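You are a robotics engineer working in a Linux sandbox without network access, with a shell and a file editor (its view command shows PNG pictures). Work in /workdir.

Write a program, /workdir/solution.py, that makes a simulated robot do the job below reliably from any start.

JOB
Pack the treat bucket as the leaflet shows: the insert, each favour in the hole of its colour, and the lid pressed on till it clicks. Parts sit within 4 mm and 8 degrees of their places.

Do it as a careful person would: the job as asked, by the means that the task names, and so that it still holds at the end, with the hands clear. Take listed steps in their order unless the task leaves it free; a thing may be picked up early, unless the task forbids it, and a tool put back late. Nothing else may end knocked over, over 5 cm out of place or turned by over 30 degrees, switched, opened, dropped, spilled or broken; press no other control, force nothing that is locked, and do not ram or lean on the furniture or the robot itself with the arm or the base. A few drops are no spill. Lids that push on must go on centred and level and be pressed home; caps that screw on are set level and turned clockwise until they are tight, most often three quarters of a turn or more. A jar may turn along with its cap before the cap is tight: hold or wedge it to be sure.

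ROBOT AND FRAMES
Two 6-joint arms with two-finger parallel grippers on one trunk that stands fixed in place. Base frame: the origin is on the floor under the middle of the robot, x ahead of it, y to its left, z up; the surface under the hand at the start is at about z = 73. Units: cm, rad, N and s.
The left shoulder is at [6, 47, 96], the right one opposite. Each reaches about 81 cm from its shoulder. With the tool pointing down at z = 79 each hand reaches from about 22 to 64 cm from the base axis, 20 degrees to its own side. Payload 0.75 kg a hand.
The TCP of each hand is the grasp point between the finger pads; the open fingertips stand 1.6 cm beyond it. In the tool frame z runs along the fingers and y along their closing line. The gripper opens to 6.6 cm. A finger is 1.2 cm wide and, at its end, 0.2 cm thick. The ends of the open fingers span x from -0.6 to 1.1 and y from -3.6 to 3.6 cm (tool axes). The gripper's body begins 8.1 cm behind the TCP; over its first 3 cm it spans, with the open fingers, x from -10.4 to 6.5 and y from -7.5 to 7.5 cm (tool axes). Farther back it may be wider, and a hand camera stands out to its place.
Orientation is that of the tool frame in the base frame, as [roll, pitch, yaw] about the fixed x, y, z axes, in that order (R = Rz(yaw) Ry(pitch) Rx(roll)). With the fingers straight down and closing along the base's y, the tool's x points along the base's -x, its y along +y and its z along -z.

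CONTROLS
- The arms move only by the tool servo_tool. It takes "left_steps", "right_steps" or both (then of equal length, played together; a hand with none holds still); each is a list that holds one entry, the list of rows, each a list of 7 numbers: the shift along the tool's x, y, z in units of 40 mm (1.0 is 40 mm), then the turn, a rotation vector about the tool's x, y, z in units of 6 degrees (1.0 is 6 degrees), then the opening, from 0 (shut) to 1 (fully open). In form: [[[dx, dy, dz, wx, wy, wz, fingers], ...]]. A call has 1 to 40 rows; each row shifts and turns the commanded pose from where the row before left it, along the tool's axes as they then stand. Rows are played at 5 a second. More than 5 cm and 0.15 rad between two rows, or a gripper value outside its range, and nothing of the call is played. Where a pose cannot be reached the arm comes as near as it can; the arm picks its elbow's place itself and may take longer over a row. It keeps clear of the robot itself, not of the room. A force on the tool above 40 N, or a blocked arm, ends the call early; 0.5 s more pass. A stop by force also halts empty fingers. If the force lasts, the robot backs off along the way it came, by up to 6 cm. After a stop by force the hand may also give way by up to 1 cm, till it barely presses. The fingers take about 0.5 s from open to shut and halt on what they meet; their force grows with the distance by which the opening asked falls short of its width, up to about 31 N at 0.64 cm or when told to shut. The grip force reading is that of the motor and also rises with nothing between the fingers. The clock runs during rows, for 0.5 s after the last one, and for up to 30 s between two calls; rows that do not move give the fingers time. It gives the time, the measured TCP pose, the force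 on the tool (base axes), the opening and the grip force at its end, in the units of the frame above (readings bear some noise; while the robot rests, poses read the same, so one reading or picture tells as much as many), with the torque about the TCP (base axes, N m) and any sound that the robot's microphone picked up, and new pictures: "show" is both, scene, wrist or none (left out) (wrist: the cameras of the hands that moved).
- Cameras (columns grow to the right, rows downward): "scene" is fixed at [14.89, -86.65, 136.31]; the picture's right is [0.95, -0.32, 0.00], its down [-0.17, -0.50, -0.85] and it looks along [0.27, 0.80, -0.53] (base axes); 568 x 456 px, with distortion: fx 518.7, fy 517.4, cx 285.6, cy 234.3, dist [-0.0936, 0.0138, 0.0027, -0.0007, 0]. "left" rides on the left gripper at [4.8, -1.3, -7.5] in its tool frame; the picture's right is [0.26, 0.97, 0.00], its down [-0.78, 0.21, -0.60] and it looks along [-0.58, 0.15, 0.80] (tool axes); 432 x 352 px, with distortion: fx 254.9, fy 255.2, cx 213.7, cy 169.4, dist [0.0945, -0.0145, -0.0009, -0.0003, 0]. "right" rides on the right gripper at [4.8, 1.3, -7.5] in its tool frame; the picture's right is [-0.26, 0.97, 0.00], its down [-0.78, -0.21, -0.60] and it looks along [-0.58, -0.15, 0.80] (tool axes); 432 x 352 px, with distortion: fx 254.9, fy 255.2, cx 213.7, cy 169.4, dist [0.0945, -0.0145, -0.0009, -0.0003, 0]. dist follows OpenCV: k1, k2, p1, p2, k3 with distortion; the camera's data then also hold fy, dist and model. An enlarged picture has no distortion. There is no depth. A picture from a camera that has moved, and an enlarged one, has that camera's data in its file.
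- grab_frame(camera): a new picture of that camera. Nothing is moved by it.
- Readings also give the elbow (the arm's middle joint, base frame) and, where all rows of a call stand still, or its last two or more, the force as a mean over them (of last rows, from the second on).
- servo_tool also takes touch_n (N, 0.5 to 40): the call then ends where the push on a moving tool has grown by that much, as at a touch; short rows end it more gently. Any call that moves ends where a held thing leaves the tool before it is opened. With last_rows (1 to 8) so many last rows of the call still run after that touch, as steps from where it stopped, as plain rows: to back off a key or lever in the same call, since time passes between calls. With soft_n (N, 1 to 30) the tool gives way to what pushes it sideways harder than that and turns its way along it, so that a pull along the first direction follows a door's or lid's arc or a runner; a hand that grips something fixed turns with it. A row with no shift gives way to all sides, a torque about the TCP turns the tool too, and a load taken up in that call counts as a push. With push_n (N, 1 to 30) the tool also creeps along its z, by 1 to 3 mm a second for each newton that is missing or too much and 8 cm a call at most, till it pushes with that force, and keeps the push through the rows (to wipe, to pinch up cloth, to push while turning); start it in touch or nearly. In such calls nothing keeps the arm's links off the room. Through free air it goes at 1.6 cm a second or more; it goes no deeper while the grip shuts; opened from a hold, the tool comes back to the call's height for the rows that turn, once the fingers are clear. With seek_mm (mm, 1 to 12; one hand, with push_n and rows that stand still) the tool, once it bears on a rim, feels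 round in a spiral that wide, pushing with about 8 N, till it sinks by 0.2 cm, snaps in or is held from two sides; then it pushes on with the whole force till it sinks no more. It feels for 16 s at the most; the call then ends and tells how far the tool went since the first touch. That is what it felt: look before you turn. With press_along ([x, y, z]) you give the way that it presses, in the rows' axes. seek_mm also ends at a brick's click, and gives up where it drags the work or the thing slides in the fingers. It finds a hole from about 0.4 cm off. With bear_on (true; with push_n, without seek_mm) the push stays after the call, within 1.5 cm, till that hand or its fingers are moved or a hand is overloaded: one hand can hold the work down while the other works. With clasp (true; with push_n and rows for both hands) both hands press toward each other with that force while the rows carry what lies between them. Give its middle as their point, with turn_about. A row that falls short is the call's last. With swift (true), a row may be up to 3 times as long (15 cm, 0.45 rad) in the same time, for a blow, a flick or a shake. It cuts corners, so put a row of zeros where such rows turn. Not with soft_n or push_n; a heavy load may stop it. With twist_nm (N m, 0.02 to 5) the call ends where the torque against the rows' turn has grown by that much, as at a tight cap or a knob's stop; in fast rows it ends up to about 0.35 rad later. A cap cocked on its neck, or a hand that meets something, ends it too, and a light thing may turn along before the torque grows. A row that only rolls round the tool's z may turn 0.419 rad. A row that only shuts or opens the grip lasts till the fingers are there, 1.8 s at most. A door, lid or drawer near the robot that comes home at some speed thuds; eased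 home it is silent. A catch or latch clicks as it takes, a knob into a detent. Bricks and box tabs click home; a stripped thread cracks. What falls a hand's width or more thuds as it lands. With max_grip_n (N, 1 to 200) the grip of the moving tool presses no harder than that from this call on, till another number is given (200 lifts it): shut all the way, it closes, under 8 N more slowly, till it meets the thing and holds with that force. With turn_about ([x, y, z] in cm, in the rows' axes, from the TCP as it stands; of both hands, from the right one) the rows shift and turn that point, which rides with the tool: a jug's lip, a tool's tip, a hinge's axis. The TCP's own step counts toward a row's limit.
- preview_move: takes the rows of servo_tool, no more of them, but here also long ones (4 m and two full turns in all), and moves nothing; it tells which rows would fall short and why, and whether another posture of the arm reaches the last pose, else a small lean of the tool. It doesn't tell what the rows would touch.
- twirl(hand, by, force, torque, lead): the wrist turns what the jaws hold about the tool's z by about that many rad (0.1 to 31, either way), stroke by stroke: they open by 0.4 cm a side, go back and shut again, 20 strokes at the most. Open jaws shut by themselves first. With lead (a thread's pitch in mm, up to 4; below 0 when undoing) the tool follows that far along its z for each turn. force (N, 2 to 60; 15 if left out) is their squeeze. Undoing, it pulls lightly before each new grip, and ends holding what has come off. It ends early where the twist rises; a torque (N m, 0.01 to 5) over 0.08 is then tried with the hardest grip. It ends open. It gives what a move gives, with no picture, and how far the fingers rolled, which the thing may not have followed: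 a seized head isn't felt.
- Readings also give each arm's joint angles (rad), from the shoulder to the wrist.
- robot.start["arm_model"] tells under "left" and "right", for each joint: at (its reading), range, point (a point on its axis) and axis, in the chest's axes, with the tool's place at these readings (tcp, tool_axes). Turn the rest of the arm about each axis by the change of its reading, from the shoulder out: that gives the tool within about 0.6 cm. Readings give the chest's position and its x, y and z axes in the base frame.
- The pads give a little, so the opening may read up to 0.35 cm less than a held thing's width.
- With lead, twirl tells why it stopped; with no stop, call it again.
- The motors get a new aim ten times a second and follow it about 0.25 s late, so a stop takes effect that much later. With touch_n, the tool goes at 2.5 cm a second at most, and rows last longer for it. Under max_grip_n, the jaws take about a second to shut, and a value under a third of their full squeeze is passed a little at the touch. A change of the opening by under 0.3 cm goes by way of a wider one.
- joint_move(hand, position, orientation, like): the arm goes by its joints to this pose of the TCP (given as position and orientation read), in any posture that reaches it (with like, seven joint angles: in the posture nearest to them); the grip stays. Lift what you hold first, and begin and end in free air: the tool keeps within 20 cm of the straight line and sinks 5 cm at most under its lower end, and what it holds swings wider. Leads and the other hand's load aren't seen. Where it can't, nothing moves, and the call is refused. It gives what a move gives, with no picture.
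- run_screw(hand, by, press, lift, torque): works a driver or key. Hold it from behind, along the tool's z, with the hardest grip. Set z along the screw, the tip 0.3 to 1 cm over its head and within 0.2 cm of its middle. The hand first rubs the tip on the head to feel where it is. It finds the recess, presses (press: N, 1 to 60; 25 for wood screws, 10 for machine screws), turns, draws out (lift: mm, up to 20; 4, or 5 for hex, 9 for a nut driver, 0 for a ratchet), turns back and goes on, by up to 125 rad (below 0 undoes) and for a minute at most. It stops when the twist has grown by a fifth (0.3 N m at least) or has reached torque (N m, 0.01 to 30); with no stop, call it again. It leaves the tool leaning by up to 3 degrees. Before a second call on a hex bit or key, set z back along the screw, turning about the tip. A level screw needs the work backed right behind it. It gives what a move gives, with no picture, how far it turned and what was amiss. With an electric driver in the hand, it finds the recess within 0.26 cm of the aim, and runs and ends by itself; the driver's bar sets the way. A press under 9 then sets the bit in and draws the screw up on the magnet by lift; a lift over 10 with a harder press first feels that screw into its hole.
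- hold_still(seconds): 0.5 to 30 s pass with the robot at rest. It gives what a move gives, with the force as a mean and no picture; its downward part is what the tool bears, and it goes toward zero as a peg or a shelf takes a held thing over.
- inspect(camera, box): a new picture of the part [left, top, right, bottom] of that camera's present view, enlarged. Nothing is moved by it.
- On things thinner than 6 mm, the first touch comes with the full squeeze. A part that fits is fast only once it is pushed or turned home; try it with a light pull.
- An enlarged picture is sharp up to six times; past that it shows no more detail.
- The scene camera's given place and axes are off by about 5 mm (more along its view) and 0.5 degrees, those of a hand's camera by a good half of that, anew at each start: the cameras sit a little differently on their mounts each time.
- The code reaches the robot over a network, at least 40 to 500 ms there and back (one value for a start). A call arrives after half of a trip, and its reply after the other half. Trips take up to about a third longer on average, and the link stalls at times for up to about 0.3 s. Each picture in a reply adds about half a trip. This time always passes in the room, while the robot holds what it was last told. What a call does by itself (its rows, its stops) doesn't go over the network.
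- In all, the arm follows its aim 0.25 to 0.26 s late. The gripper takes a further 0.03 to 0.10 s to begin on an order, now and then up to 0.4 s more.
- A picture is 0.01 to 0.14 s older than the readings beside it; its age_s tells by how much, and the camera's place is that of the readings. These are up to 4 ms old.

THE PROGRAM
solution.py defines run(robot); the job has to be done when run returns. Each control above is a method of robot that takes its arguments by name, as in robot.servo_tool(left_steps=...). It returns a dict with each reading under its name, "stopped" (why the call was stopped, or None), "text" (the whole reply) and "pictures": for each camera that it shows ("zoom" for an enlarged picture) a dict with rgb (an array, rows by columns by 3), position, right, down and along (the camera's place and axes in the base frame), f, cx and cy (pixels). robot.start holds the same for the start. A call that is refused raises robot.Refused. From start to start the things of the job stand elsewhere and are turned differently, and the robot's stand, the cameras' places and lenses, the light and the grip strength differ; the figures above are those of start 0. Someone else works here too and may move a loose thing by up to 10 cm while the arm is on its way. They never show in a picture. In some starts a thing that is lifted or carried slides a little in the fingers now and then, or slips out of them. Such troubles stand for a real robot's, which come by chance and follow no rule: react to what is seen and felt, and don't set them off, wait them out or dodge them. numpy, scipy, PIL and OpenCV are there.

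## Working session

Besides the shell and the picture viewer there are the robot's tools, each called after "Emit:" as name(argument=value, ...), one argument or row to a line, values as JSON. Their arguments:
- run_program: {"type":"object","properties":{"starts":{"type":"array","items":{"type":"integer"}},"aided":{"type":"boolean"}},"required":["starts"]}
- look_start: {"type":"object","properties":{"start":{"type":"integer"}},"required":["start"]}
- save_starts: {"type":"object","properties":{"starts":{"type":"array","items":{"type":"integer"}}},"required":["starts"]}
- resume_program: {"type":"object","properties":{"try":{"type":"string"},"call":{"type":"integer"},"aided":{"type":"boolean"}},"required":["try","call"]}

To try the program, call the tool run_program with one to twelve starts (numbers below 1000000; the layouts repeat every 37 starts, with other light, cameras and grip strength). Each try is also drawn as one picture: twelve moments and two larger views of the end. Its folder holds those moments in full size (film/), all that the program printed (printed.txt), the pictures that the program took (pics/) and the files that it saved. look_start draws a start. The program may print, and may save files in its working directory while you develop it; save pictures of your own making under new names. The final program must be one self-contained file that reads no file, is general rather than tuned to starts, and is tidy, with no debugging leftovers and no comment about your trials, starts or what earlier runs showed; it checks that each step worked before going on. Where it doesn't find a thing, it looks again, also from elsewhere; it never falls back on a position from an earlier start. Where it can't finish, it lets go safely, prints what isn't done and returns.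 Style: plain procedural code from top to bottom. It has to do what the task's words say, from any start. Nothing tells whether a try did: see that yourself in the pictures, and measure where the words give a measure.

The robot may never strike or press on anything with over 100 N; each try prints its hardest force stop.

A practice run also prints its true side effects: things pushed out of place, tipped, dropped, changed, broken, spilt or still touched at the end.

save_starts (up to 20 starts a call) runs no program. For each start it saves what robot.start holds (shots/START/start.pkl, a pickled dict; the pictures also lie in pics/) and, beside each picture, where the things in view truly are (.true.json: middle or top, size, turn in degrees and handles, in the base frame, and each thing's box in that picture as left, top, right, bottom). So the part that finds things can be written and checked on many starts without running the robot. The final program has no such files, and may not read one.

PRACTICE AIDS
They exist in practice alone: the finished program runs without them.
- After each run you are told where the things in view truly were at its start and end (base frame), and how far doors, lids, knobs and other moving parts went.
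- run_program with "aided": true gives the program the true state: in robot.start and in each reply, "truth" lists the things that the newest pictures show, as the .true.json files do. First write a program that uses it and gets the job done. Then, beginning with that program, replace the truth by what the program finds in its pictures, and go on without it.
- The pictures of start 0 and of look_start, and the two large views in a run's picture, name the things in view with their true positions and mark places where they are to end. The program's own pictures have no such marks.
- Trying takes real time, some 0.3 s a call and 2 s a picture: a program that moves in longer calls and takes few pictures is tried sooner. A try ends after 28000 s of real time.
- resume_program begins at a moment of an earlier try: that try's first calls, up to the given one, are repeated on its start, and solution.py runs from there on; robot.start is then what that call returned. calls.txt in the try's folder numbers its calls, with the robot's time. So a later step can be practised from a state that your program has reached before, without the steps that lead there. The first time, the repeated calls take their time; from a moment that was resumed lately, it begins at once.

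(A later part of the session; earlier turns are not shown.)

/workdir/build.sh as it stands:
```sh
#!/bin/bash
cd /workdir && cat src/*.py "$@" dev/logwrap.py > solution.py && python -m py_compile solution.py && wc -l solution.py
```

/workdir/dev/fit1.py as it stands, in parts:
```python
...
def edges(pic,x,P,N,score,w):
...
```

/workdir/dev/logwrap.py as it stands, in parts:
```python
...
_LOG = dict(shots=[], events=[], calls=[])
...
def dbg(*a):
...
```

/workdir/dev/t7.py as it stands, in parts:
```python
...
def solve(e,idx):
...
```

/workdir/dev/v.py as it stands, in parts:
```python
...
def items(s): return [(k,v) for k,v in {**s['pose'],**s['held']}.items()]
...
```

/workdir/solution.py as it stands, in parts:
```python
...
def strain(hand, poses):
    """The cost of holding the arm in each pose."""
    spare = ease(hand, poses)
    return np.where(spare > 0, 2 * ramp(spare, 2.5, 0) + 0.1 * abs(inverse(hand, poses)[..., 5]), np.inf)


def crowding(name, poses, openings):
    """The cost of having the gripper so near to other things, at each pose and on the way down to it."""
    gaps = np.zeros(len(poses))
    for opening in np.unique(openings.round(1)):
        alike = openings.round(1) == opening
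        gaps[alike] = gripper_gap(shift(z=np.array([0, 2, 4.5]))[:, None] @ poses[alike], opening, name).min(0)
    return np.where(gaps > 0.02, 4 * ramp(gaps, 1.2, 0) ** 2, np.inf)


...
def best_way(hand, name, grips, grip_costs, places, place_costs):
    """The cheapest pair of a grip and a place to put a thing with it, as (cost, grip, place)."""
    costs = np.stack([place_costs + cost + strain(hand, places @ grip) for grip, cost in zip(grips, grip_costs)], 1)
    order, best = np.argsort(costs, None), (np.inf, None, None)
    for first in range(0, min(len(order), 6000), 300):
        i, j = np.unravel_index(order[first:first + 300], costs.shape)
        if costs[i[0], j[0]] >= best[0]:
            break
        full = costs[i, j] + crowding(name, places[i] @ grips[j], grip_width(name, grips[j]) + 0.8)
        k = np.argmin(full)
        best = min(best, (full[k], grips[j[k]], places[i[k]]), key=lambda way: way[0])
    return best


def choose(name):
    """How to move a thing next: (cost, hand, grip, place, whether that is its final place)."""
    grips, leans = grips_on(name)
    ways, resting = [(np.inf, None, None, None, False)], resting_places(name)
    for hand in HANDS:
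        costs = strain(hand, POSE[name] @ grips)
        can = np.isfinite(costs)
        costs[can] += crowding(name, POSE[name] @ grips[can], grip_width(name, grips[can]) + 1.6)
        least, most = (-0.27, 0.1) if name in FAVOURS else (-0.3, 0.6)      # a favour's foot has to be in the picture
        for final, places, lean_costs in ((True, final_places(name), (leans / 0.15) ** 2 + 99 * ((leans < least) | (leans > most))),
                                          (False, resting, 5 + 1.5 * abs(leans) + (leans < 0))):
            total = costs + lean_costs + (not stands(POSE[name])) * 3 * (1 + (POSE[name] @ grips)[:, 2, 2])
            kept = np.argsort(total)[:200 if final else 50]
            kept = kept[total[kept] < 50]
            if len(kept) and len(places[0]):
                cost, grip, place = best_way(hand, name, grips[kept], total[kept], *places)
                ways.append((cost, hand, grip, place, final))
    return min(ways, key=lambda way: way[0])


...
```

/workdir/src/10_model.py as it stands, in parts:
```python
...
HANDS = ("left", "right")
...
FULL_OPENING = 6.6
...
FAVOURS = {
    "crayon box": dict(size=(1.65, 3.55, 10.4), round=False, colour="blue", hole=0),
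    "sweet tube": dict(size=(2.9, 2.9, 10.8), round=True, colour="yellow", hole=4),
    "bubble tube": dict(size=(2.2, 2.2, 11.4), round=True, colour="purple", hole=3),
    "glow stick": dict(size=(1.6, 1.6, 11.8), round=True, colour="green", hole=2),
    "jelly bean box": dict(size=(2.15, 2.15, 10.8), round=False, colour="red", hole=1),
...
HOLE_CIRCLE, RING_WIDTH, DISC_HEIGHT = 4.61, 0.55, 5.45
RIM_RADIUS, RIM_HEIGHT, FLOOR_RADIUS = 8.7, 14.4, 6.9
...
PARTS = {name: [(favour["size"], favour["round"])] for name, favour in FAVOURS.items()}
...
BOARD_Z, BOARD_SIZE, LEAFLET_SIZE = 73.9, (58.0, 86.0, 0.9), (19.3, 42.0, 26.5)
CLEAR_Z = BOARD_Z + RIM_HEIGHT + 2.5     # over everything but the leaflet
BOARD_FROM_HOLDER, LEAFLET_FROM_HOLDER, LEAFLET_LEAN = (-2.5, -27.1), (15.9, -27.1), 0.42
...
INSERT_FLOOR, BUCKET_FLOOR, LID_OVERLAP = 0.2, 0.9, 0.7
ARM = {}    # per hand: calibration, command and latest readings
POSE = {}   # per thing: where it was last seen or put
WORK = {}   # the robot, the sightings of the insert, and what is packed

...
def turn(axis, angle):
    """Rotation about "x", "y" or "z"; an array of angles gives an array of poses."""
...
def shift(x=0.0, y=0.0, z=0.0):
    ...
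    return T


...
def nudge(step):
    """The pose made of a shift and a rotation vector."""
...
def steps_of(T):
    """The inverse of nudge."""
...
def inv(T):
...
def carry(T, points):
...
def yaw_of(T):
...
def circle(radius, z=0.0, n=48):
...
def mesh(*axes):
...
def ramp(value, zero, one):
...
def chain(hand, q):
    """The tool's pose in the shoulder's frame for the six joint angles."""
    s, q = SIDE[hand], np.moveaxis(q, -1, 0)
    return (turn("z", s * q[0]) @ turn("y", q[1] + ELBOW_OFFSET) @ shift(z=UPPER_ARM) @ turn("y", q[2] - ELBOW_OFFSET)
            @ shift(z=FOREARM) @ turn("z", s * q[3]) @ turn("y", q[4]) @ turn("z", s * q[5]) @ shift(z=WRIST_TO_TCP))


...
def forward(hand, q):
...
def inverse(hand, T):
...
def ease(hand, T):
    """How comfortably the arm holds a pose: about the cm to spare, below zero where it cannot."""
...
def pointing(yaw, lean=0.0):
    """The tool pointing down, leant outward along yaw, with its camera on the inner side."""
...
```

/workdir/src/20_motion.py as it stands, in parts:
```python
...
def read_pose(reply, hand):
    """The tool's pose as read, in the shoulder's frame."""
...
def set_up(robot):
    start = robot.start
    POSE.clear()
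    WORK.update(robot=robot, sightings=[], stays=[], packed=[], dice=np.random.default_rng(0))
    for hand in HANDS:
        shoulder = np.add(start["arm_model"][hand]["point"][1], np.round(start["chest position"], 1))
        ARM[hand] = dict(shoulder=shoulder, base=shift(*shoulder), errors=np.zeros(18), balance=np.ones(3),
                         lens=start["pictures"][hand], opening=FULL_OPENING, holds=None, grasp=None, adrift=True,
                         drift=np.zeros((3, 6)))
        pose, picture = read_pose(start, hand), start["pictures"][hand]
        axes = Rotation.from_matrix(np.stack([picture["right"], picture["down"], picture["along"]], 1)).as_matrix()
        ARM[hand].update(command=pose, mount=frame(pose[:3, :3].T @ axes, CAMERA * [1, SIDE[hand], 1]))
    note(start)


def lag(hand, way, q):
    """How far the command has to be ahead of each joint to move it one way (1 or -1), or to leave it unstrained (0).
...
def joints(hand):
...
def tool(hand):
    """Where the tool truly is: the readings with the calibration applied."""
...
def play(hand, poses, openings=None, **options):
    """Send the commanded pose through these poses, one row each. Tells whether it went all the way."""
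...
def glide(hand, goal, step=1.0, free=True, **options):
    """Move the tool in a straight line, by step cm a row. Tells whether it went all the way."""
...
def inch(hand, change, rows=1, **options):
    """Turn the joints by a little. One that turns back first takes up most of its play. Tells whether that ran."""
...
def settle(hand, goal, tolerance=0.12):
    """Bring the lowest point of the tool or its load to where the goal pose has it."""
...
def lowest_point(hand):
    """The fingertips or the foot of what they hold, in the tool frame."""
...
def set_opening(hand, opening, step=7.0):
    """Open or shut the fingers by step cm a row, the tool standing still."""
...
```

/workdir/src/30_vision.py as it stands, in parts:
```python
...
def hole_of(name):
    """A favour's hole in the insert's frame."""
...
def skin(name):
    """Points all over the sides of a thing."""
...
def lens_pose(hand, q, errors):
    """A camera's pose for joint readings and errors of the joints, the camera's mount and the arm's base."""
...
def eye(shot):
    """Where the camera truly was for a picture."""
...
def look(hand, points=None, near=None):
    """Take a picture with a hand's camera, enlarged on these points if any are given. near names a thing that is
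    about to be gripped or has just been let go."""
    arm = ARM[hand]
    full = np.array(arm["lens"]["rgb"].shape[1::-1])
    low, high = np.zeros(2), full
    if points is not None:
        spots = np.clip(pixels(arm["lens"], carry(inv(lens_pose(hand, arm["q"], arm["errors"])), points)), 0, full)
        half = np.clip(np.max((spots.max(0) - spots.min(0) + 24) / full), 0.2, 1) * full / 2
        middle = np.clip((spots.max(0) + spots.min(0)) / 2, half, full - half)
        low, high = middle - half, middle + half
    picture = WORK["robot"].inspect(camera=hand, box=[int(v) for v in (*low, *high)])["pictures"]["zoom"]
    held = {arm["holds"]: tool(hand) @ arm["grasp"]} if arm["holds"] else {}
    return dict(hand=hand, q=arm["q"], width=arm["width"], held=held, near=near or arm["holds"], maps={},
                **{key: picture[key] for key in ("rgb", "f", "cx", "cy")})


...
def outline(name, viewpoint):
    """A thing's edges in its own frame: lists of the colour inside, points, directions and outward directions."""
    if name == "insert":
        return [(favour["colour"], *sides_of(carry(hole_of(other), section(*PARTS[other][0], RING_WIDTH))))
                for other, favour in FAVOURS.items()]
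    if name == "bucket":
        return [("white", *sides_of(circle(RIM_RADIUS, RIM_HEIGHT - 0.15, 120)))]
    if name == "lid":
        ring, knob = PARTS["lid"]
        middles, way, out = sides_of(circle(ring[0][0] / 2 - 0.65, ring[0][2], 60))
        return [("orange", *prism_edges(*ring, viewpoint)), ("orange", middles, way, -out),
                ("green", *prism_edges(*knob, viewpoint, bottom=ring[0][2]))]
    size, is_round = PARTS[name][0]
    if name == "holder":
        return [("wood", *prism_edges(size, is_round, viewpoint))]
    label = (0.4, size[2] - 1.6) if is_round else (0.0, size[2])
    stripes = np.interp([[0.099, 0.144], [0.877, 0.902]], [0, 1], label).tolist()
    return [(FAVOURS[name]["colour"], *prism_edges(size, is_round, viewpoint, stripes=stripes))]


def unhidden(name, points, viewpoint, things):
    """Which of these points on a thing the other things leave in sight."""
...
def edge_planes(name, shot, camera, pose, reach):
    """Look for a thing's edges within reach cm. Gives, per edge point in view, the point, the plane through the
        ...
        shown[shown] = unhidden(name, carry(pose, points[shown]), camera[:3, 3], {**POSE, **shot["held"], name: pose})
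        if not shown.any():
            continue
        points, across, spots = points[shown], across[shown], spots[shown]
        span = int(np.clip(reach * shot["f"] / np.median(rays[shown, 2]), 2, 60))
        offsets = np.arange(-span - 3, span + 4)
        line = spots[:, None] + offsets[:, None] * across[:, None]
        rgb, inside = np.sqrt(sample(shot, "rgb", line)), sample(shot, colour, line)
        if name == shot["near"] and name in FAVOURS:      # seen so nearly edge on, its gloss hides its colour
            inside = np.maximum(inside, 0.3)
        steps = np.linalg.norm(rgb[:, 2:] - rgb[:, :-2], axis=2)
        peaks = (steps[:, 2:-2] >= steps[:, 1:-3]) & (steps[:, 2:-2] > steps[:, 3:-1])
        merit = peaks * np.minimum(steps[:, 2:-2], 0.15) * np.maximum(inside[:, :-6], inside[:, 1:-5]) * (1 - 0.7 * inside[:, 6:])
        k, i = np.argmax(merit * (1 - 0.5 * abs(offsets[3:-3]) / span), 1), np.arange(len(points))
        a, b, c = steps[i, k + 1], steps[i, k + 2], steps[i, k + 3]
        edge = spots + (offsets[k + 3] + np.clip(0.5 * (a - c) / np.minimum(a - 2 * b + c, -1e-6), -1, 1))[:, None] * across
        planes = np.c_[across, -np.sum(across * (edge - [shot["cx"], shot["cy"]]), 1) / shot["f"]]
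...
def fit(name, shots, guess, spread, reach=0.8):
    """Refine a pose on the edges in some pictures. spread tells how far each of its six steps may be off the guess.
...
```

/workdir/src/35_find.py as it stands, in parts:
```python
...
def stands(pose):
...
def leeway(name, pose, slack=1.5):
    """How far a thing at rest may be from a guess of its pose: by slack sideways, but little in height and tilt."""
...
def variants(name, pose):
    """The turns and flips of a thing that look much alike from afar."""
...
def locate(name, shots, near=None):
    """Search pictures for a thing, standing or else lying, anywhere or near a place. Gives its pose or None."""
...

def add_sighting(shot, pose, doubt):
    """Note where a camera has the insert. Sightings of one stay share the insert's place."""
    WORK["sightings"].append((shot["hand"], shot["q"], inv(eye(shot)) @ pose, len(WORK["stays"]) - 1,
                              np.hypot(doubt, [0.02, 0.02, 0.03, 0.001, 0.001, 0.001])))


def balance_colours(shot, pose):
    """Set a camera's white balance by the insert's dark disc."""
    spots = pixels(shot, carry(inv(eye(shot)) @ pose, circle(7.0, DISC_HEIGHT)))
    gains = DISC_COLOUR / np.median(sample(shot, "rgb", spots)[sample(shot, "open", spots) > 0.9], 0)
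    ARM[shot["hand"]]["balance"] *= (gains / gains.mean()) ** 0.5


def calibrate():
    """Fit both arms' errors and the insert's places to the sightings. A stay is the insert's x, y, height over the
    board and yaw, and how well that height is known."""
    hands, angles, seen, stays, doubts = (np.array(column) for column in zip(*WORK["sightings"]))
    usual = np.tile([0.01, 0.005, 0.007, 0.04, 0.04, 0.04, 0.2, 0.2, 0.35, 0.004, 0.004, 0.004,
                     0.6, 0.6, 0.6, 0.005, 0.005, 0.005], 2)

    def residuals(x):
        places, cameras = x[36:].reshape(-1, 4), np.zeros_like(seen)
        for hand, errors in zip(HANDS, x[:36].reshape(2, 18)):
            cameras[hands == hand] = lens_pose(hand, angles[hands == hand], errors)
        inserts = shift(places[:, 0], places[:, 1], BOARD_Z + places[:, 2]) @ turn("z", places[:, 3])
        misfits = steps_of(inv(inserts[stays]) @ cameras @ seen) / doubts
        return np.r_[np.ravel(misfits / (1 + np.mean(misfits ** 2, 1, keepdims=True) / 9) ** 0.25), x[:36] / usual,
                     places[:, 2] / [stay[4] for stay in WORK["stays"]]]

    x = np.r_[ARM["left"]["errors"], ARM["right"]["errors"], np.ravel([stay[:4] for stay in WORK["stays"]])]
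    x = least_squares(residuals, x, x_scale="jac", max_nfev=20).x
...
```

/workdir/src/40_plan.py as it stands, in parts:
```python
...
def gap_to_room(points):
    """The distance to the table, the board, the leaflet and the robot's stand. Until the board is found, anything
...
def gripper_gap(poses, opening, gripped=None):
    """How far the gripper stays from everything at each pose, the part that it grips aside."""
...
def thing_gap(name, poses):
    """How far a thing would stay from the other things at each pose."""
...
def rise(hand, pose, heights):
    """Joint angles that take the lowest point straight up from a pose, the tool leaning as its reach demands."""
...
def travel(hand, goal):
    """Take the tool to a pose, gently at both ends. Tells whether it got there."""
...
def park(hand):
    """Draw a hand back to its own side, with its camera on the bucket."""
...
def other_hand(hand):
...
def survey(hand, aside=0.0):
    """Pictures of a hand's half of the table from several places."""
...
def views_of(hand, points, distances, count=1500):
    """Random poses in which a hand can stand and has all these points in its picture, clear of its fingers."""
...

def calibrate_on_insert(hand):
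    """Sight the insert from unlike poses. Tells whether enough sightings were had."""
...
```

View /workdir/out/a.png

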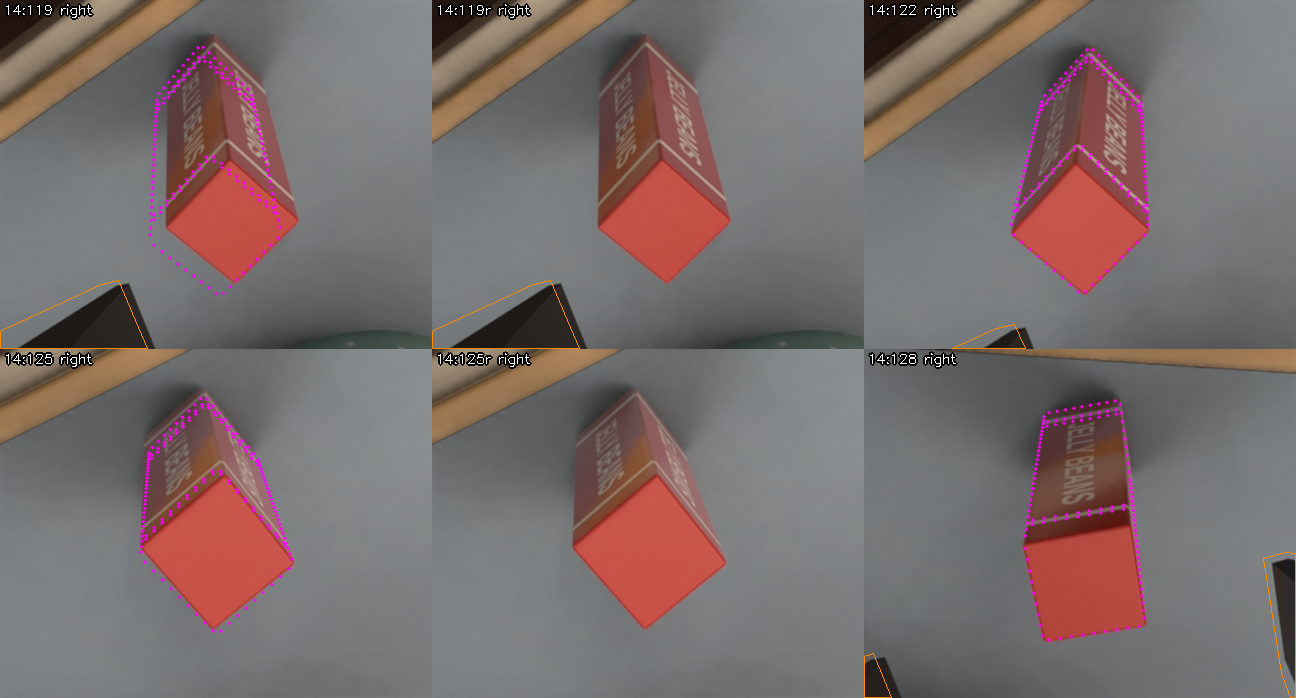

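```bash
cd /workdir; cat > src/42_look.py <<'E'


def symmetries(name):
    """The turns about its length that leave a thing looking the same."""
    size, is_round = PARTS[name][0]
    count = 24 if is_round else 4 if size[0] == size[1] else 2
    return turn("z", np.arange(count) * 2 * np.pi / count)


def record(name, pose):
    """Note where a thing is now. What is packed in it has gone along."""
    packed = WORK["packed"]
    if name == "bucket" and np.linalg.norm((pose - POSE[name])[:2, 3]) > 1.5:
        for other in packed:
            POSE[other] = shift(*(pose - POSE[name])[:2, 3]) @ POSE[other]
    if name == "insert":
        for other in packed[1:]:
            POSE[other] = pose @ inv(POSE[name]) @ POSE[other]
    POSE[name] = pose


def close_up(hand, name):
    return look(hand, carry(POSE[name], skin(name) * [1.15, 1.15, 1]), name)


def sight(name, shots, any_turn=True):
    """Measure a thing in some pictures. Tells whether it was seen about where it was thought to be."""
    known, results = POSE[name], []
    for guess in variants(name, known) if any_turn else [known]:
        pose, support, _ = fit(name, shots, guess, leeway(name, guess, 1.0))
        results.append((pose, support + 0.01 * (not results)))
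        if stands(guess) and support > 0.85:
            break
    pose, support = max(results, key=lambda result: result[1])
    if not PARTS[name][0][1]:
        pose = max(pose @ symmetries(name), key=lambda alike: alike[:3, 0] @ known[:3, 0])
    dbg('sight', shots[0]['hand'], name, [s['id'] for s in shots], (pose - known)[:3, 3], np.degrees(steps_of(inv(known) @ pose)[3:]), np.array([r[1] for r in results])[:6])
    if support > 0.55:
        record(name, pose)
    return support > 0.55


def view(hand, name, like, earlier):
    """Go where a thing shows well, near to some joint angles and away from the earlier pictures' places.
    Tells whether there was such a pose."""
    pose, size = POSE[name], PARTS[name][0][0]
    points = skin(name) if name in FAVOURS else np.vstack([edges[1] for edges in outline(name, np.array([0, 0, 60.0]))])[::4]
    poses = views_of(hand, carry(pose, points), (22, 38), 4000)
    poses = poses[carry(poses, lowest_point(hand)[None])[:, 0, 2] > CLEAR_Z]
    places = (poses @ ARM[hand]["mount"])[:, :3, 3]
    ways = carry(inv(pose), places) - points.mean(0)
    ways /= np.linalg.norm(ways, axis=1, keepdims=True)
    costs = 0.3 * np.linalg.norm((inverse(hand, poses) - like) * [2, 1.5, 1, 1, 1, 0.4], axis=1)
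    if name in FAVOURS:     # its label shows only from the side
        costs += ramp(np.hypot(ways[:, 0], ways[:, 1] * (size[0] == size[1])), 0.55, 0.1)
    for shot in earlier:
        costs += ramp(np.linalg.norm(places - eye(shot)[:3, 3], axis=1), 16, 0)
    order = np.argsort(costs)[:100]
    shown = np.array([unhidden(name, carry(pose, points), places[i], POSE).mean() for i in order])
    return len(order) > 0 and travel(hand, poses[order[np.argmin(costs[order] - 2 * shown)]])


def examine(hand, name, like=None):
    """Measure a thing from above; one that lies, or does not show well, from several sides. Tells whether it was seen."""
    shots, seen = [], False
    park(other_hand(hand))
    for _ in range(3):
        if view(hand, name, joints(hand) if like is None else like, shots):
            shots.append(close_up(hand, name))
            seen = sight(name, shots[-1:] if stands(POSE[name]) else shots)
            if seen and stands(POSE[name]):
                break
    return seen


def free_hand(place):
    """The empty hand that is nearest to a place."""
    return min(HANDS, key=lambda hand: (bool(ARM[hand]["holds"]), np.linalg.norm(ARM[hand]["shoulder"] - place)))


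def look_about(place):
    """Pictures of the surroundings of a place, from three sides."""
    hand, shots = free_hand(place), []
    park(other_hand(hand))
    set_opening(hand, FULL_OPENING)
    poses = views_of(hand, circle(9, BOARD_Z + 4, 8) + place * [1, 1, 0], (34, 48), 4000)
    costs = np.linalg.norm(inverse(hand, poses) - joints(hand), axis=1)
    for _ in range(min(len(poses), 3)):
        pose = poses[np.argmin(costs)]
        costs += 5 * ramp(np.linalg.norm((poses - pose)[:, :3, 3], axis=1), 20, 0)
        if travel(hand, pose):
            shots.append(look(hand))
    return shots


def find_again(name, place):
    """Look for a thing that is no longer at a place: near there, then all over the table. Tells whether it was found."""
    for aside in (None, 0.0, 0.2, -0.2):
        if aside is None:
            pose = locate(name, look_about(place), place)
        else:
            pose = locate(name, [shot for hand in HANDS if not ARM[hand]["holds"] for shot in survey(hand, aside)])
        if pose is not None:
            POSE.setdefault(name, pose)
            record(name, pose)
            if examine(free_hand(pose[:3, 3]), name):
                return True
    return False


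def check(name):
    """Measure a thing anew, searching for it if need be. Tells whether it was found."""
    place = POSE[name][:3, 3]
    hand = free_hand(place)
    found = examine(hand, name) or find_again(name, place)
    return found and (name != "bucket" or not WORK["packed"] or examine(hand, "insert"))


def all_in_place(hand):
    """Check on the loose things with both cameras, and find again one that has been moved. Tells whether none was."""
    shots = [look(other_hand(hand), carry(POSE["bucket"], circle(RIM_RADIUS + 11, RIM_HEIGHT, 12))), look(hand)]
    for name, known in list(POSE.items()):
        showing = [shot for shot in shots if len(edge_planes(name, shot, eye(shot), known, 0.3)[2]) > 40]
        if name == "holder" or name in WORK["packed"] or not showing:
            continue
        support = max(fit(name, [shot], known, leeway(name, known), 1.0)[1] for shot in showing)
        if name == 'bucket': dbg('watch', [s['id'] for s in showing], float(support))
        pose = locate(name, shots, known[:3, 3]) if support < 0.35 else None
        if pose is not None and np.linalg.norm((pose - known)[:2, 3]) > 1.5:
            dbg('MOVED', name, (pose - known)[:3, 3], [s['id'] for s in shots])
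            record(name, pose)
            check(name)
            return False
    return True
E
cat > src/45_choose.py <<'E'


# ---------------------------------------------------------------- choosing grips and places

def grip_width(name, grips):
    size, is_round = PARTS[name][-1]
    return np.full(grips.shape[:-2], size[0]) if is_round else abs(grips[..., 0, 1]) * size[0] + abs(grips[..., 1, 1]) * size[1]


def grips_on(name):
    """The ways to grip a thing, as tool poses in its frame; how far each leans from its length, and each one's cost."""
    size, is_round = PARTS[name][-1]
    yaws = np.arange(24) * np.pi / 12 if is_round else np.arange(4) * np.pi / 2
    if stands(POSE[name]):
        yaw, lean, depth, back = mesh(yaws, np.radians(np.arange(-20, 66, 5)), [0.8] if name == "lid" else [1.3, 0.7], [0, 0.8])
        costs = 2.0 * (depth < 0.8) + 3 * back
    else:
        leans = np.radians(np.arange(45, 136, 15))
        yaw, lean, depth, back = mesh(yaws, np.r_[leans, -leans], [2, 3.5, size[2] / 2, size[2] - 2], [0, 0.4, 0.8, 1.1])
        costs = 0.5 * back + 0.1 * depth
    grips = shift(z=size[2] - depth) @ pointing(yaw, lean) @ shift(-0.25, 0, -back)
    heights = (POSE[name] @ grips)[:, 2, 1:3]
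    usable = (abs(heights[:, 0]) < 0.2) & (heights[:, 1] < -0.4)
    return grips[usable], lean[usable], (costs + 3 * (1 + heights[:, 1]) * (not stands(POSE[name])))[usable]


def strain(hand, poses):
    """The cost of holding the arm in each pose."""
    spare, q = ease(hand, poses), inverse(hand, poses)
    return np.where(spare > 0, 2 * ramp(spare, 2.5, 0) + 0.1 * abs(q[..., 5]) + 0.2 * abs(q[..., 3]), np.inf)


def crowding(name, poses, openings):
    """The cost of having the gripper so near to other things, at each pose and on the way down to it."""
    gaps = np.zeros(len(poses))
    for opening in np.unique(openings.round(1)):
        alike = openings.round(1) == opening
        gaps[alike] = gripper_gap(shift(z=np.array([0, 2, 4.5]))[:, None] @ poses[alike], opening, name).min(0)
    return np.where(gaps > 0.02, 4 * ramp(gaps, 1.2, 0) ** 2, np.inf)


def final_places(name):
    """The poses, all equally right, in which a thing is packed; their costs; and the height from which it has to come
    straight down."""
    if name in FAVOURS:
        place = POSE["insert"] @ hole_of(name) @ shift(z=INSERT_FLOOR - DISC_HEIGHT)
    else:
        place = shift(*POSE["bucket"][:2, 3], BOARD_Z + (BUCKET_FLOOR if name == "insert" else RIM_HEIGHT - LID_OVERLAP))
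    return place @ symmetries(name), np.zeros(len(symmetries(name))), 2.0 if name == "lid" else DISC_HEIGHT + 1


def resting_places(name, lying=None):
    """The like for free places on the board, upright or lying as in a pose, from which the hand that is nearer to the
    bucket can take a thing."""
    size, bucket = PARTS[name][0][0], POSE["bucket"][:3, 3]
    radius, room, posture = size[1] / 2, 1.0 if name == "insert" else 2.5, np.eye(4)
    if lying is not None:
        on_edge = abs(lying[2, 1]) > abs(lying[2, 0])
        radius, room = size[2] / 2, 5.0
        posture = shift(z=size[int(on_edge)] / 2) @ turn("y", np.pi / 2) @ shift(z=-radius) @ turn("z", on_edge * np.pi / 2)
        posture = max(posture @ symmetries(name), key=lambda alike: alike[2, :2] @ lying[2, :2])
    x, y = mesh(*[np.arange(radius + 2 - side / 2, side / 2 - radius - 2, 1.5) for side in BOARD_SIZE[:2]])
    places = POSE["holder"] @ shift(*BOARD_FROM_HOLDER) @ shift(x, y)
    places = shift(places[:, 0, 3], places[:, 1, 3], BOARD_Z)
    shoulder = min((arm["shoulder"] for arm in ARM.values()), key=lambda place: np.linalg.norm(place - bucket))
    reach, way = (np.linalg.norm((places[:, :3, 3] - place)[:, :2], axis=1) for place in (shoulder, bucket))
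    gaps = np.minimum(thing_gap(name, places) + size[1] / 2 - radius, gap_to_room(carry(places, circle(radius, 8, 12))).min(-1))
    costs = 0.4 * np.maximum(reach - 54, 0) + 3 * ramp(gaps, room + 3.5, room) + 0.03 * way
    kept = np.flatnonzero((gaps > room) & (way > RIM_RADIUS) & (reach < 68))
    kept = kept[WORK["dice"].permutation(len(kept))[:150]]
    turns = turn("z", np.arange(24) * np.pi / 12) @ posture
    return (places[kept, None] @ turns).reshape(-1, 4, 4), np.repeat(costs[kept], 24), 1.0


def best_way(hand, name, grips, grip_costs, places, place_costs, height):
    """The cheapest pair of a grip and a place to put a thing with it, as (cost, grip, place)."""
    costs = np.stack([place_costs + cost + np.maximum(strain(hand, places @ grip), strain(hand, shift(z=height) @ places @ grip))
                      for grip, cost in zip(grips, grip_costs)], 1)
    order, best = np.argsort(costs, None), (np.inf, None, None)
    for first in range(0, min(len(order), 6000), 300):
        i, j = np.unravel_index(order[first:first + 300], costs.shape)
        if costs[i[0], j[0]] >= best[0]:
            break
        full = costs[i, j] + crowding(name, places[i] @ grips[j], grip_width(name, grips[j]) + 0.8)
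        k = np.argmin(full)
        best = min(best, (full[k], grips[j[k]], places[i[k]]), key=lambda way: way[0])
    return best


def choose(name):
    """How to move a thing next: (cost, hand, grip, place, whether that is its final place)."""
    grips, leans, grip_costs = grips_on(name)
    least, most = (-0.2, 0.27) if name in FAVOURS else (-0.3, 0.6)      # a favour's foot has to show in the picture
    aims = [(True, final_places(name), (leans / 0.15) ** 2 + 99 * ((leans < least) | (leans > most))),
            (False, resting_places(name), 5 + 1.5 * abs(leans) + (leans < 0) + 99 * (grips[:, 2, 3] < 6.5) * (name in FAVOURS))]
    if not stands(POSE[name]):
        aims.append((False, resting_places(name, POSE[name]), 20.0))
    ways = [(np.inf, None, None, None, False)]
    for hand in HANDS:
        costs = grip_costs + strain(hand, POSE[name] @ grips)
        can = np.isfinite(costs)
        costs[can] += crowding(name, POSE[name] @ grips[can], grip_width(name, grips[can]) + 1.6)
        for final, places, extra in aims:
            kept = np.argsort(costs + extra)[:400 if final else 50]
            kept = kept[(costs + extra)[kept] < min(50, *(way[0] for way in ways))]
            if len(kept) and len(places[0]):
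                cost, grip, place = best_way(hand, name, grips[kept], (costs + extra)[kept], *places)
                ways.append((cost, hand, grip, place, final))
    return min(ways, key=lambda way: way[0])
E
python - <<'E'
def sub(f,a,b):
    s=open(f).read(); assert s.count(a)==1,(f,a,s.count(a)); open(f,'w').write(s.replace(a,b))
f='src/35_find.py'
sub(f,'''    size, is_round = PARTS[name][0]
    if name not in FAVOURS or (is_round''','''    size, is_round = PARTS[name][0]
    if name == "insert" and name in WORK["packed"]:
        return list(pose @ turn("z", np.arange(36) * np.pi / 18))
    if name not in FAVOURS or (is_round''')
s=open(f).read(); i=s.index('def add_sighting'); j=s.index('def balance_colours'); k=s.index('def calibrate(')
s=s[:i]+s[j:k]+'''def calibrate(sightings):
    """Fit both arms' errors and the insert's place to its sightings: (hand, joint readings, the insert in the camera's
    frame, its uncertainty). Tells whether they agree, as they do unless the insert has been moved in between."""
    hands, angles, seen, doubts = (np.array(column) for column in zip(*sightings))
    doubts = np.hypot(doubts, [0.02, 0.02, 0.03, 0.001, 0.001, 0.001])
    usual = np.tile([0.01, 0.005, 0.007, 0.04, 0.04, 0.04, 0.2, 0.2, 0.35, 0.004, 0.004, 0.004,
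                     0.6, 0.6, 0.6, 0.005, 0.005, 0.005], 2)

    def residuals(x):
        cameras = np.zeros_like(seen)
        for hand, errors in zip(HANDS, x[:36].reshape(2, 18)):
            cameras[hands == hand] = lens_pose(hand, angles[hands == hand], errors)
        misfits = steps_of(inv(shift(*x[36:38], BOARD_Z) @ turn("z", x[38])) @ cameras @ seen) / doubts
        return np.r_[np.ravel(misfits / (1 + np.mean(misfits ** 2, 1, keepdims=True) / 9) ** 0.25), x[:36] / usual]

    x = np.r_[ARM["left"]["errors"], ARM["right"]["errors"], POSE["insert"][:2, 3], yaw_of(POSE["insert"])]
    result = least_squares(residuals, x, x_scale="jac", max_nfev=20)
    dbg('calib', hands[-1], np.sqrt(np.mean(result.fun[:-36].reshape(-1, 6) ** 2, 1)), float(abs(result.fun[-36:]).max()), float(np.sum(result.fun[-36:] ** 2)), result.x[36:])
    if np.mean(result.fun[:-36].reshape(-1, 6) ** 2, 1).max() > 16 or abs(result.fun[-36:]).max() > 5:
        return False
    for hand, errors in zip(HANDS, result.x[:36].reshape(2, 18)):
        ARM[hand].update(errors=errors, base=shift(*ARM[hand]["shoulder"]) @ nudge(errors[12:]))
    POSE["insert"] = shift(*result.x[36:38], BOARD_Z) @ turn("z", result.x[38])
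    return True
'''
open(f,'w').write(s)
f='src/40_plan.py'
s=open(f).read(); i=s.index('def calibrate_on_insert')
s=s[:i]+'''def calibrate_on_insert(hand, sightings):
    """Add sightings of the insert from unlike poses. Tells whether there were enough, and they agree."""
    park(other_hand(hand))
    taken, misses, used = 0, 0, [joints(hand)]
    while taken < 7 and misses < 4:
        poses = views_of(hand, carry(POSE["insert"], circle(6.8, DISC_HEIGHT, 12)), (24, 40))
        if not len(poses):
            break
        angles, pose = inverse(hand, poses), None
        best = np.argmax(np.linalg.norm((angles[:, None] - used) * [2, 1.5, 1, 1, 1, 0.7], axis=-1).min(1))
        used.append(angles[best])
        if travel(hand, poses[best]):
            shot = look(hand, carry(POSE["insert"], circle(8.0 if taken > 1 else 11.0, DISC_HEIGHT, 12)))
            pose = locate("insert", [shot])
        if pose is not None:
            pose, support, doubt = fit("insert", [shot], pose, [1, 1, 3, 0.1, 0.1, 0.1], 0.4)
            sighting = (hand, shot["q"], inv(eye(shot)) @ pose, doubt)
            if support > 0.5 and calibrate(sightings + [sighting]):
                sightings.append(sighting)
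                balance_colours(shot, pose)
                taken += 1
                continue
        misses += 1
    return taken == 7
'''
open(f,'w').write(s)
sub('src/20_motion.py','WORK.update(robot=robot, sightings=[], stays=[], packed=[],','WORK.update(robot=robot, packed=[],')
sub('src/10_model.py',"# the robot, the sightings of the insert, and what is packed","# the robot, its latest reply, and what is packed")
sub('src/30_vision.py','''near names a thing that is
    about to be gripped or has just been let go."""''','''near names a thing that is
    known to be in it."""''')
sub('src/30_vision.py','# seen so nearly edge on, its gloss hides its colour','# where it is seen at a slant, its gloss hides its colour')
E
grep -n "hypot(doubt" old/src_012/35_find.py
```

```text
132:                              np.hypot(doubt, [0.02, 0.02, 0.03, 0.001, 0.001, 0.001])))
```

```bash
cd /workdir; cat > src/50_main.py <<'E'


# ---------------------------------------------------------------- handling

def above(hand, pose, height):
    return forward(hand, rise(hand, pose, np.array([height]))[0])


def load(hand):
    """Where the thing in a hand is."""
    return tool(hand) @ ARM[hand]["grasp"]


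def holding(hand):
    """Whether the fingers still have their thing between them."""
    arm = ARM[hand]
    return abs(arm["width"] + 0.1 - grip_width(arm["holds"], inv(arm["grasp"]))) < 0.5


def shifted(before, after):
    """Whether two poses differ so much that a plan made for the one does not hold for the other."""
    return np.abs(steps_of(inv(before) @ after) / [1, 1, 1, 0.15, 0.15, 0.15]).max() > 1


def approach(hand, goal, height=np.inf):
    """Go high over a pose, see that nothing has been moved, and come down to a height over it.
    Tells whether all that went."""
    high = max(CLEAR_Z - carry(goal, lowest_point(hand)[None])[0, 2], 3.0)
    return (park(other_hand(hand)) and travel(hand, above(hand, goal, high)) and all_in_place(hand)
            and (height > high - 0.5 or travel(hand, above(hand, goal, height))))


def pick(hand, name, grip):
    """Grip a thing and lift it a little. Tells whether it is held; if not, what was seen of it is noted for a new plan."""
    arm, width, planned = ARM[hand], float(grip_width(name, grip)), POSE[name]
    set_opening(hand, width + 1.6)
    if not examine(hand, name, inverse(hand, planned @ grip)):
        find_again(name, planned[:3, 3])
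        return False
    if shifted(planned, POSE[name]) or not approach(hand, POSE[name] @ grip, 4.5):
        return False
    if not sight(name, [close_up(hand, name)], False) or shifted(planned, POSE[name]):
        return False
    goal = POSE[name] @ grip
    settle(hand, above(hand, goal, 4.0), 0.3)
    if not (glide(hand, goal, 0.7) and settle(hand, goal, 0.15)):
        dbg('approach failed', (tool(hand) - goal)[:3, 3])
        return False
    set_opening(hand, 0.0, 0.4)
    dbg('gripped', name, arm['width'], width, steps_of(inv(goal) @ tool(hand)))
    grasp = inv(tool(hand)) @ POSE[name]
    grasp[1, 3] = inv(grip)[1, 3]
    arm.update(holds=name, grasp=grasp)
    del POSE[name]
    if holding(hand):
        glide(hand, above(hand, tool(hand), 2.5), 0.5, False)
    return True


def let_go(hand):
    """Ease off, open the fingers gently and draw them up, clear of the thing."""
    arm = ARM[hand]
    play(hand, [chain(hand, arm["q"] + lag(hand, 0, arm["q"]))])
    POSE[arm["holds"]], arm["holds"] = load(hand), None
    set_opening(hand, arm["width"] + 1.0, 0.4)
    glide(hand, above(hand, tool(hand), 5.0), 0.6)


def look_at_load(hand):
    return look(hand, carry(load(hand), skin(ARM[hand]["holds"])))


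def measure_load(hand, shots):
    """Find how the held thing sits in the fingers. Tells whether the pictures show it."""
    name, known = ARM[hand]["holds"], load(hand)
    twist = 0.003 if PARTS[name][0][1] and name != "insert" else 0.1
    shots = [dict(shot, q=ARM[hand]["q"], held={name: known}) for shot in shots]     # it rides with the camera
    pose, support, doubt = fit(name, shots, known, [0.5, 0.5, 0.3, 0.05, 0.05, twist], 0.6)
    dbg('load', name, [s['id'] for s in shots], (pose - known)[:3, 3], np.degrees(steps_of(inv(known) @ pose)[3:]), float(support), doubt[:3])
    if support > 0.5:
        ARM[hand]["grasp"] = inv(tool(hand)) @ pose
    return support > 0.5


def off(hand, place):
    """How the held thing lies against a place: its shift in the base frame, and its turn."""
    return np.r_[(load(hand) - place)[:3, 3], steps_of(inv(place) @ load(hand))[3:]]


def hover(hand, place, height):
    """Bring the held thing to a height over a place, a centimetre at a time. Tells whether it followed."""
    goal, start = place @ inv(ARM[hand]["grasp"]), off(hand, place)[2]
    for level in np.linspace(start, height, int(max(start - height, 0)) + 2)[1:]:
        if not glide(hand, above(hand, goal, level), 0.7) or off(hand, place)[2] > level + 0.9:
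            dbg('hover failed', float(level), off(hand, place)[:3])
            return False
    settle(hand, above(hand, goal, height), 0.2)
    return holding(hand)


def creep(hand, place, drop, steer=True):
    """Lower a held thing by drop cm and put right what it is off its place sideways. The wrist does that, as it has
    the least friction. Tells whether the move ran."""
    change = inverse(hand, shift(z=-drop) @ tool(hand)) - joints(hand)
    if steer:
        trials = joints(hand) + change + np.vstack([np.zeros(6), 1e-4 * np.eye(6)[3:]])
        misses = steps_of(inv(place) @ forward(hand, trials) @ ARM[hand]["grasp"])[:, [0, 1, 5]]
        change[3:] -= np.clip(np.linalg.solve((misses[1:] - misses[0]).T / 1e-4, misses[0]), -0.02, 0.02)
    return inch(hand, change)


def lower(hand, place, depth, force, step, steer=True):
    """Creep straight down until the held thing is depth cm under a place, pushing by about force N at the most.
    Tells whether nothing was in its way."""
    slack, unhindered, free = 0.8, np.inf, True     # slack: how much farther to command without the thing following
    while off(hand, place)[2] > -depth:
        before = off(hand, place)[2]
        if not creep(hand, place, step, steer and free):
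            return False
        gone, push = before - off(hand, place)[2], WORK["reply"][hand + "_wrist_force"][2]
        free = gone > 0.6 * step
        slack, unhindered = (0.6, min(unhindered, push)) if free else (slack - step + gone, unhindered)
        dbg('  creep', off(hand, place)[:3], np.degrees(off(hand, place)[3:]), slack, np.array(WORK['reply'][hand + '_wrist_force']))
        if slack < 0 or (not free and push > unhindered + force):
            return False
    return True


def centre(hand, place):
    """Bring the held thing right over a place."""
    for _ in range(6):
        if np.abs(off(hand, place)[[0, 1, 5]] / [0.06, 0.06, 0.012]).max() < 1 or not creep(hand, place, 0.03):
            break
        dbg('  align', off(hand, place)[:3], np.degrees(off(hand, place)[3:]))


def land(hand, place, steer=True):
    """Lower the held thing until it stands. Tells whether it then is at the place."""
    if hover(hand, place, 0.7):
        lower(hand, place, 0.7, 4, 0.22, steer)
    dbg('landed', off(hand, place)[:3], np.degrees(off(hand, place)[3:]))
    return holding(hand) and abs(off(hand, place)[2]) < 0.6


def set_down(hand, place):
    """Put the held thing on the board."""
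    return (approach(hand, place @ inv(ARM[hand]["grasp"]), 3.0) and holding(hand)
            and measure_load(hand, [look_at_load(hand)]) and land(hand, place, False))


def lower_insert(hand, place):
    return (approach(hand, place @ inv(ARM[hand]["grasp"])) and holding(hand)
            and measure_load(hand, [look(hand)]) and land(hand, place))


def aim(hand, target, place, shots):
    """Measure the target of a held thing. Gives the place on the target as it now is, or None."""
    known = POSE[target]
    pose, support, doubt = fit(target, shots, known, leeway(target, known, 1.0), 0.8)
    dbg('aim', target, [s['id'] for s in shots], (pose - known)[:3, 3], np.degrees(steps_of(inv(known) @ pose)[3:]), float(support), doubt[:3])
    if support < 0.5:
        return None
    record(target, pose)
    return pose @ inv(known) @ place


def slot_favour(hand, place):
    mouth = place @ shift(z=DISC_HEIGHT - INSERT_FLOOR)
    if not (approach(hand, mouth @ inv(ARM[hand]["grasp"])) and holding(hand)):
        return False
    shots, top = [], tool(hand)
    for side in (2.5, -2.5):      # seen against its own ring, its foot would not show
        glide(hand, top @ shift(y=side))
        shots.append(look_at_load(hand))
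    if not (measure_load(hand, shots) and travel(hand, above(hand, mouth @ inv(ARM[hand]["grasp"]), 3.0))):
        return False
    mouth = aim(hand, "insert", mouth, [look(hand)])
    for attempt in range(5):
        if mouth is None or not hover(hand, mouth, 0.9):
            return False
        mouth = aim(hand, "insert", mouth, [look(hand), look(hand, carry(mouth, circle(3.0)))])
        if mouth is None:
            return False
        centre(hand, mouth)
        if lower(hand, mouth, 0.7, 8, 0.15):
            return land(hand, mouth @ shift(z=INSERT_FLOOR - DISC_HEIGHT))
        dbg('BLOCKED', look(hand, carry(mouth, circle(3.0)))['id'])
    return False


def press_lid(hand, place):
    if not (approach(hand, place @ inv(ARM[hand]["grasp"])) and holding(hand)):
        return False
    for height in (2.0, 1.2):
        shots = [look(hand)]
        place = aim(hand, "bucket", place, shots)
        if place is None or not (measure_load(hand, shots) and hover(hand, place, height)):
            return False
    centre(hand, place)
    lower(hand, place, 0.6, 5, 0.15)
    for force in (15, 22, 30):
        play(hand, [ARM[hand]["command"]] * 8, push_n=force, press_along=(-tool(hand)[2, :3]).tolist())
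        ARM[hand].update(command=read_pose(WORK["reply"], hand), adrift=True)
        dbg('press', force, off(hand, place)[:3], np.degrees(off(hand, place)[3:]), WORK['reply'].get('heard'))
        if WORK["reply"].get("heard"):
            return True
    return False


def put(hand, place, final):
    """Put the held thing at a place; if that fails, at its final place or on the board as things then are."""
    arm = ARM[hand]
    name = arm["holds"]
    for attempt in range(7):
        if not holding(hand):
            dbg('DROPPED', name, arm['width'], load(hand)[:3, 3])
            place, arm["holds"] = load(hand)[:3, 3], None
            set_opening(hand, FULL_OPENING)
            find_again(name, place)
            return
        if attempt:
            if final:
                check("bucket")
            final = final and attempt < 3
            place = best_way(hand, name, inv(arm["grasp"])[None], [0], *(final_places if final else resting_places)(name))[2]
        method = dict(insert=lower_insert, lid=press_lid).get(name, slot_favour) if final else set_down
        if place is not None and method(hand, place):
            break
        dbg('PUT FAILED', ARM[hand]['width'])
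    let_go(hand)


def at_its_place(name):
    """Whether a thing is where it is to be packed."""
    places, middle = final_places(name)[0], shift(z=PARTS[name][-1][0][2] / 2)
    misses = steps_of(inv(places @ middle) @ POSE[name] @ middle)
    miss = misses[np.argmin(np.linalg.norm(misses[:, 3:], axis=1))]
    dbg('at its place', name, miss[:3], np.degrees(miss[3:]))
    return np.linalg.norm(miss[:3]) < 0.8 and np.linalg.norm(miss[3:5]) < 0.12


def pack(name):
    """Take a thing to its place, by way of the board if need be. Tells whether it was seen there."""
    for _ in range(12):
        if name not in POSE:
            return False
        cost, hand, grip, place, final = choose(name)
        dbg('CHOOSE', name, float(cost), hand, final, None if hand is None else (place[:3, 3], round(float(np.degrees(np.arctan2(-grip[2, 0], -grip[2, 2]))))))
        if hand is None:
            return False
        if pick(hand, name, grip):
            put(hand, place, final)
            if final and name in POSE and (sight(name, [close_up(hand, name)], False) or check(name)) and at_its_place(name):
                return True
    return False


def calibrate_arms():
    """Find the insert and calibrate both arms on it. Tells whether that worked."""
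    for aside in (0.0, 0.2, -0.2, 0.0):
        shots, sightings = survey("right", aside) + survey("left", aside), []
        poses = (locate("insert", [shot]) for shot in shots[::-1])
        POSE["insert"] = next((pose for pose in poses if pose is not None), None)
        if POSE["insert"] is not None and all(calibrate_on_insert(hand, sightings) for hand in HANDS):
            return True
        del POSE["insert"]
    return False


def find_things():
    """Tells whether all things were found."""
    shots = survey("right") + survey("left")
    for name in ["holder", "bucket", "lid", *FAVOURS]:
        pose = locate(name, shots)
        if pose is not None:
            POSE[name] = pose
        elif not find_again(name, POSE["insert"][:3, 3]):
            return False
    return check("bucket")


def run(robot):
    set_up(robot)
    if calibrate_arms() and find_things():
        for name in ["insert", *FAVOURS, "lid"]:
            if not pack(name):
                print("failed", name)
                break
            WORK["packed"].append(name)
    for hand in HANDS:
        park(hand)
E
cat > dev/exp6.py <<'E'

def slot_favour(hand, place):
    mouth = place @ shift(z=DISC_HEIGHT - INSERT_FLOOR)
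    if not (approach(hand, mouth @ inv(ARM[hand]["grasp"])) and holding(hand)):
        return False
    shots, top = [look_at_load(hand)], tool(hand); g0=ARM[hand]['grasp']
    for x,y in ((0,2.5),(-3,0),(0,-2.5),(3,0)):
        glide(hand, top @ shift(x,y))
        shots.append(look_at_load(hand))
    if not (measure_load(hand, shots) and travel(hand, above(hand, mouth @ inv(ARM[hand]["grasp"]), 3.0))):
        return False
    mouth = aim(hand, "insert", mouth, [look(hand)])
    shots.append(look_at_load(hand))
    hover(hand, mouth, 0.9)
    shots.append(look_at_load(hand))
    _LOG.setdefault('sets',[]).append((ARM[hand]['holds'],[s['id'] for s in shots],g0))
    mouth = aim(hand, "insert", mouth, [look(hand), look(hand, carry(mouth, circle(3.0)))])
    a=WORK['dice'].uniform(0,6.3); wrong=shift(0.3*np.cos(a),0.3*np.sin(a))@mouth
    centre(hand, wrong)
    ok=lower(hand, wrong, 0.7, 5, 0.15)
    dbg('WRONG', ok, off(hand,mouth)[:3], look(hand, carry(mouth, circle(3.0)))['id'])
    if not ok:
        play(hand, [ARM[hand]["command"]] * 4, push_n=4, seek_mm=4, press_along=(-tool(hand)[2, :3]).tolist())
        ARM[hand].update(command=read_pose(WORK["reply"], hand), adrift=True)
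        dbg('SEEK', off(hand,mouth)[:3], np.degrees(off(hand,mouth)[3:]), np.array(WORK['reply'][hand+'_wrist_force']), [l for l in WORK['reply']['text'].split('\n') if not l.startswith(('left_','right_','chest','truth','time'))][:3], look(hand, carry(mouth, circle(3.0)))['id'])
        if off(hand,mouth)[2]>-0.3:
            hover(hand, mouth, 3.0); measure_load(hand,[look_at_load(hand)]); hover(hand, mouth, 0.9); centre(hand, mouth)
            if not lower(hand, mouth, 0.7, 8, 0.15): return False
    return land(hand, mouth @ shift(z=INSERT_FLOOR - DISC_HEIGHT))
E
export OMP_NUM_THREADS=1; (python dev/t12.py 2 11 14 27 36 > out/p1.txt &  python dev/t12.py 8 15 5 9 0 > out/p2.txt; wait); cat out/p1.txt out/p2.txt; ./build.sh dev/exp6.py
```

```text
2 |ins R-5:1 |cra l15:6 R-10:2 |swe l90:10 R0:2 |bub r25:6 R5:1 |glo l10:6 R0:0 |jel l35:8 R0:2 |lid R0:2 905 14s
11 |ins R15:5 |cra r15:11 R-10:2 |swe l20:6 R0:2 |bub l25:6 R0:1 |glo l0:6 R0:0 |jel l15:6 R0:2 |lid R0:2 899 10s
14 |ins R0:0 |cra l60:9 R-10:2 |swe l15:6 R0:2 |bub r25:6 R0:1 |glo l10:6 R0:0 |jel l35:8 R0:2 |lid R0:2 909 10s
27 |ins L-5:1 |cra l90:15 L-10:3 |swe l75:12 R0:3 |bub L15:5 |glo L-10:3 |jel L0:2 |lid R0:2 734 6s
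36 |ins l0:8 R5:1 |cra l0:6 R-10:2 |swe l50:14 R0:2 |bub l35:7 R5:2 |glo l5:6 R10:2 |jel l30:7 R0:2 |lid R0:2 1002 13s
8 |ins l0:7 R0:0 |cra l30:7 R-10:2 |swe l75:10 R0:2 |bub l25:6 R0:1 |glo l0:6 R0:0 |jel l15:6 R0:2 |lid R0:2 1021 15s
15 |ins R10:2 |cra l0:6 R-5:3 |swe l75:10 R0:2 |bub r25:6 R0:1 |glo l0:5 R0:0 |jel l15:6 R0:2 |lid R0:2 933 17s
5 |ins R10:2 |cra l0:6 R-10:2 |swe l10:6 R0:2 |bub l25:6 R0:1 |glo l0:6 R0:0 |jel l15:6 R0:2 |lid R0:2 935 12s
9 |ins R10:1 |cra l10:6 R-10:2 |swe l0:5 R5:2 |bub l25:6 R0:1 |glo l0:5 R0:0 |jel l20:6 R0:2 |lid R0:2 902 17s
0 |ins l0:7 R0:0 |cra l25:6 R-10:2 |swe l0:6 R0:2 |bub l25:6 R0:1 |glo l0:6 R0:0 |jel l15:6 R0:2 |lid R0:2 1038 13s
1474 solution.py
```

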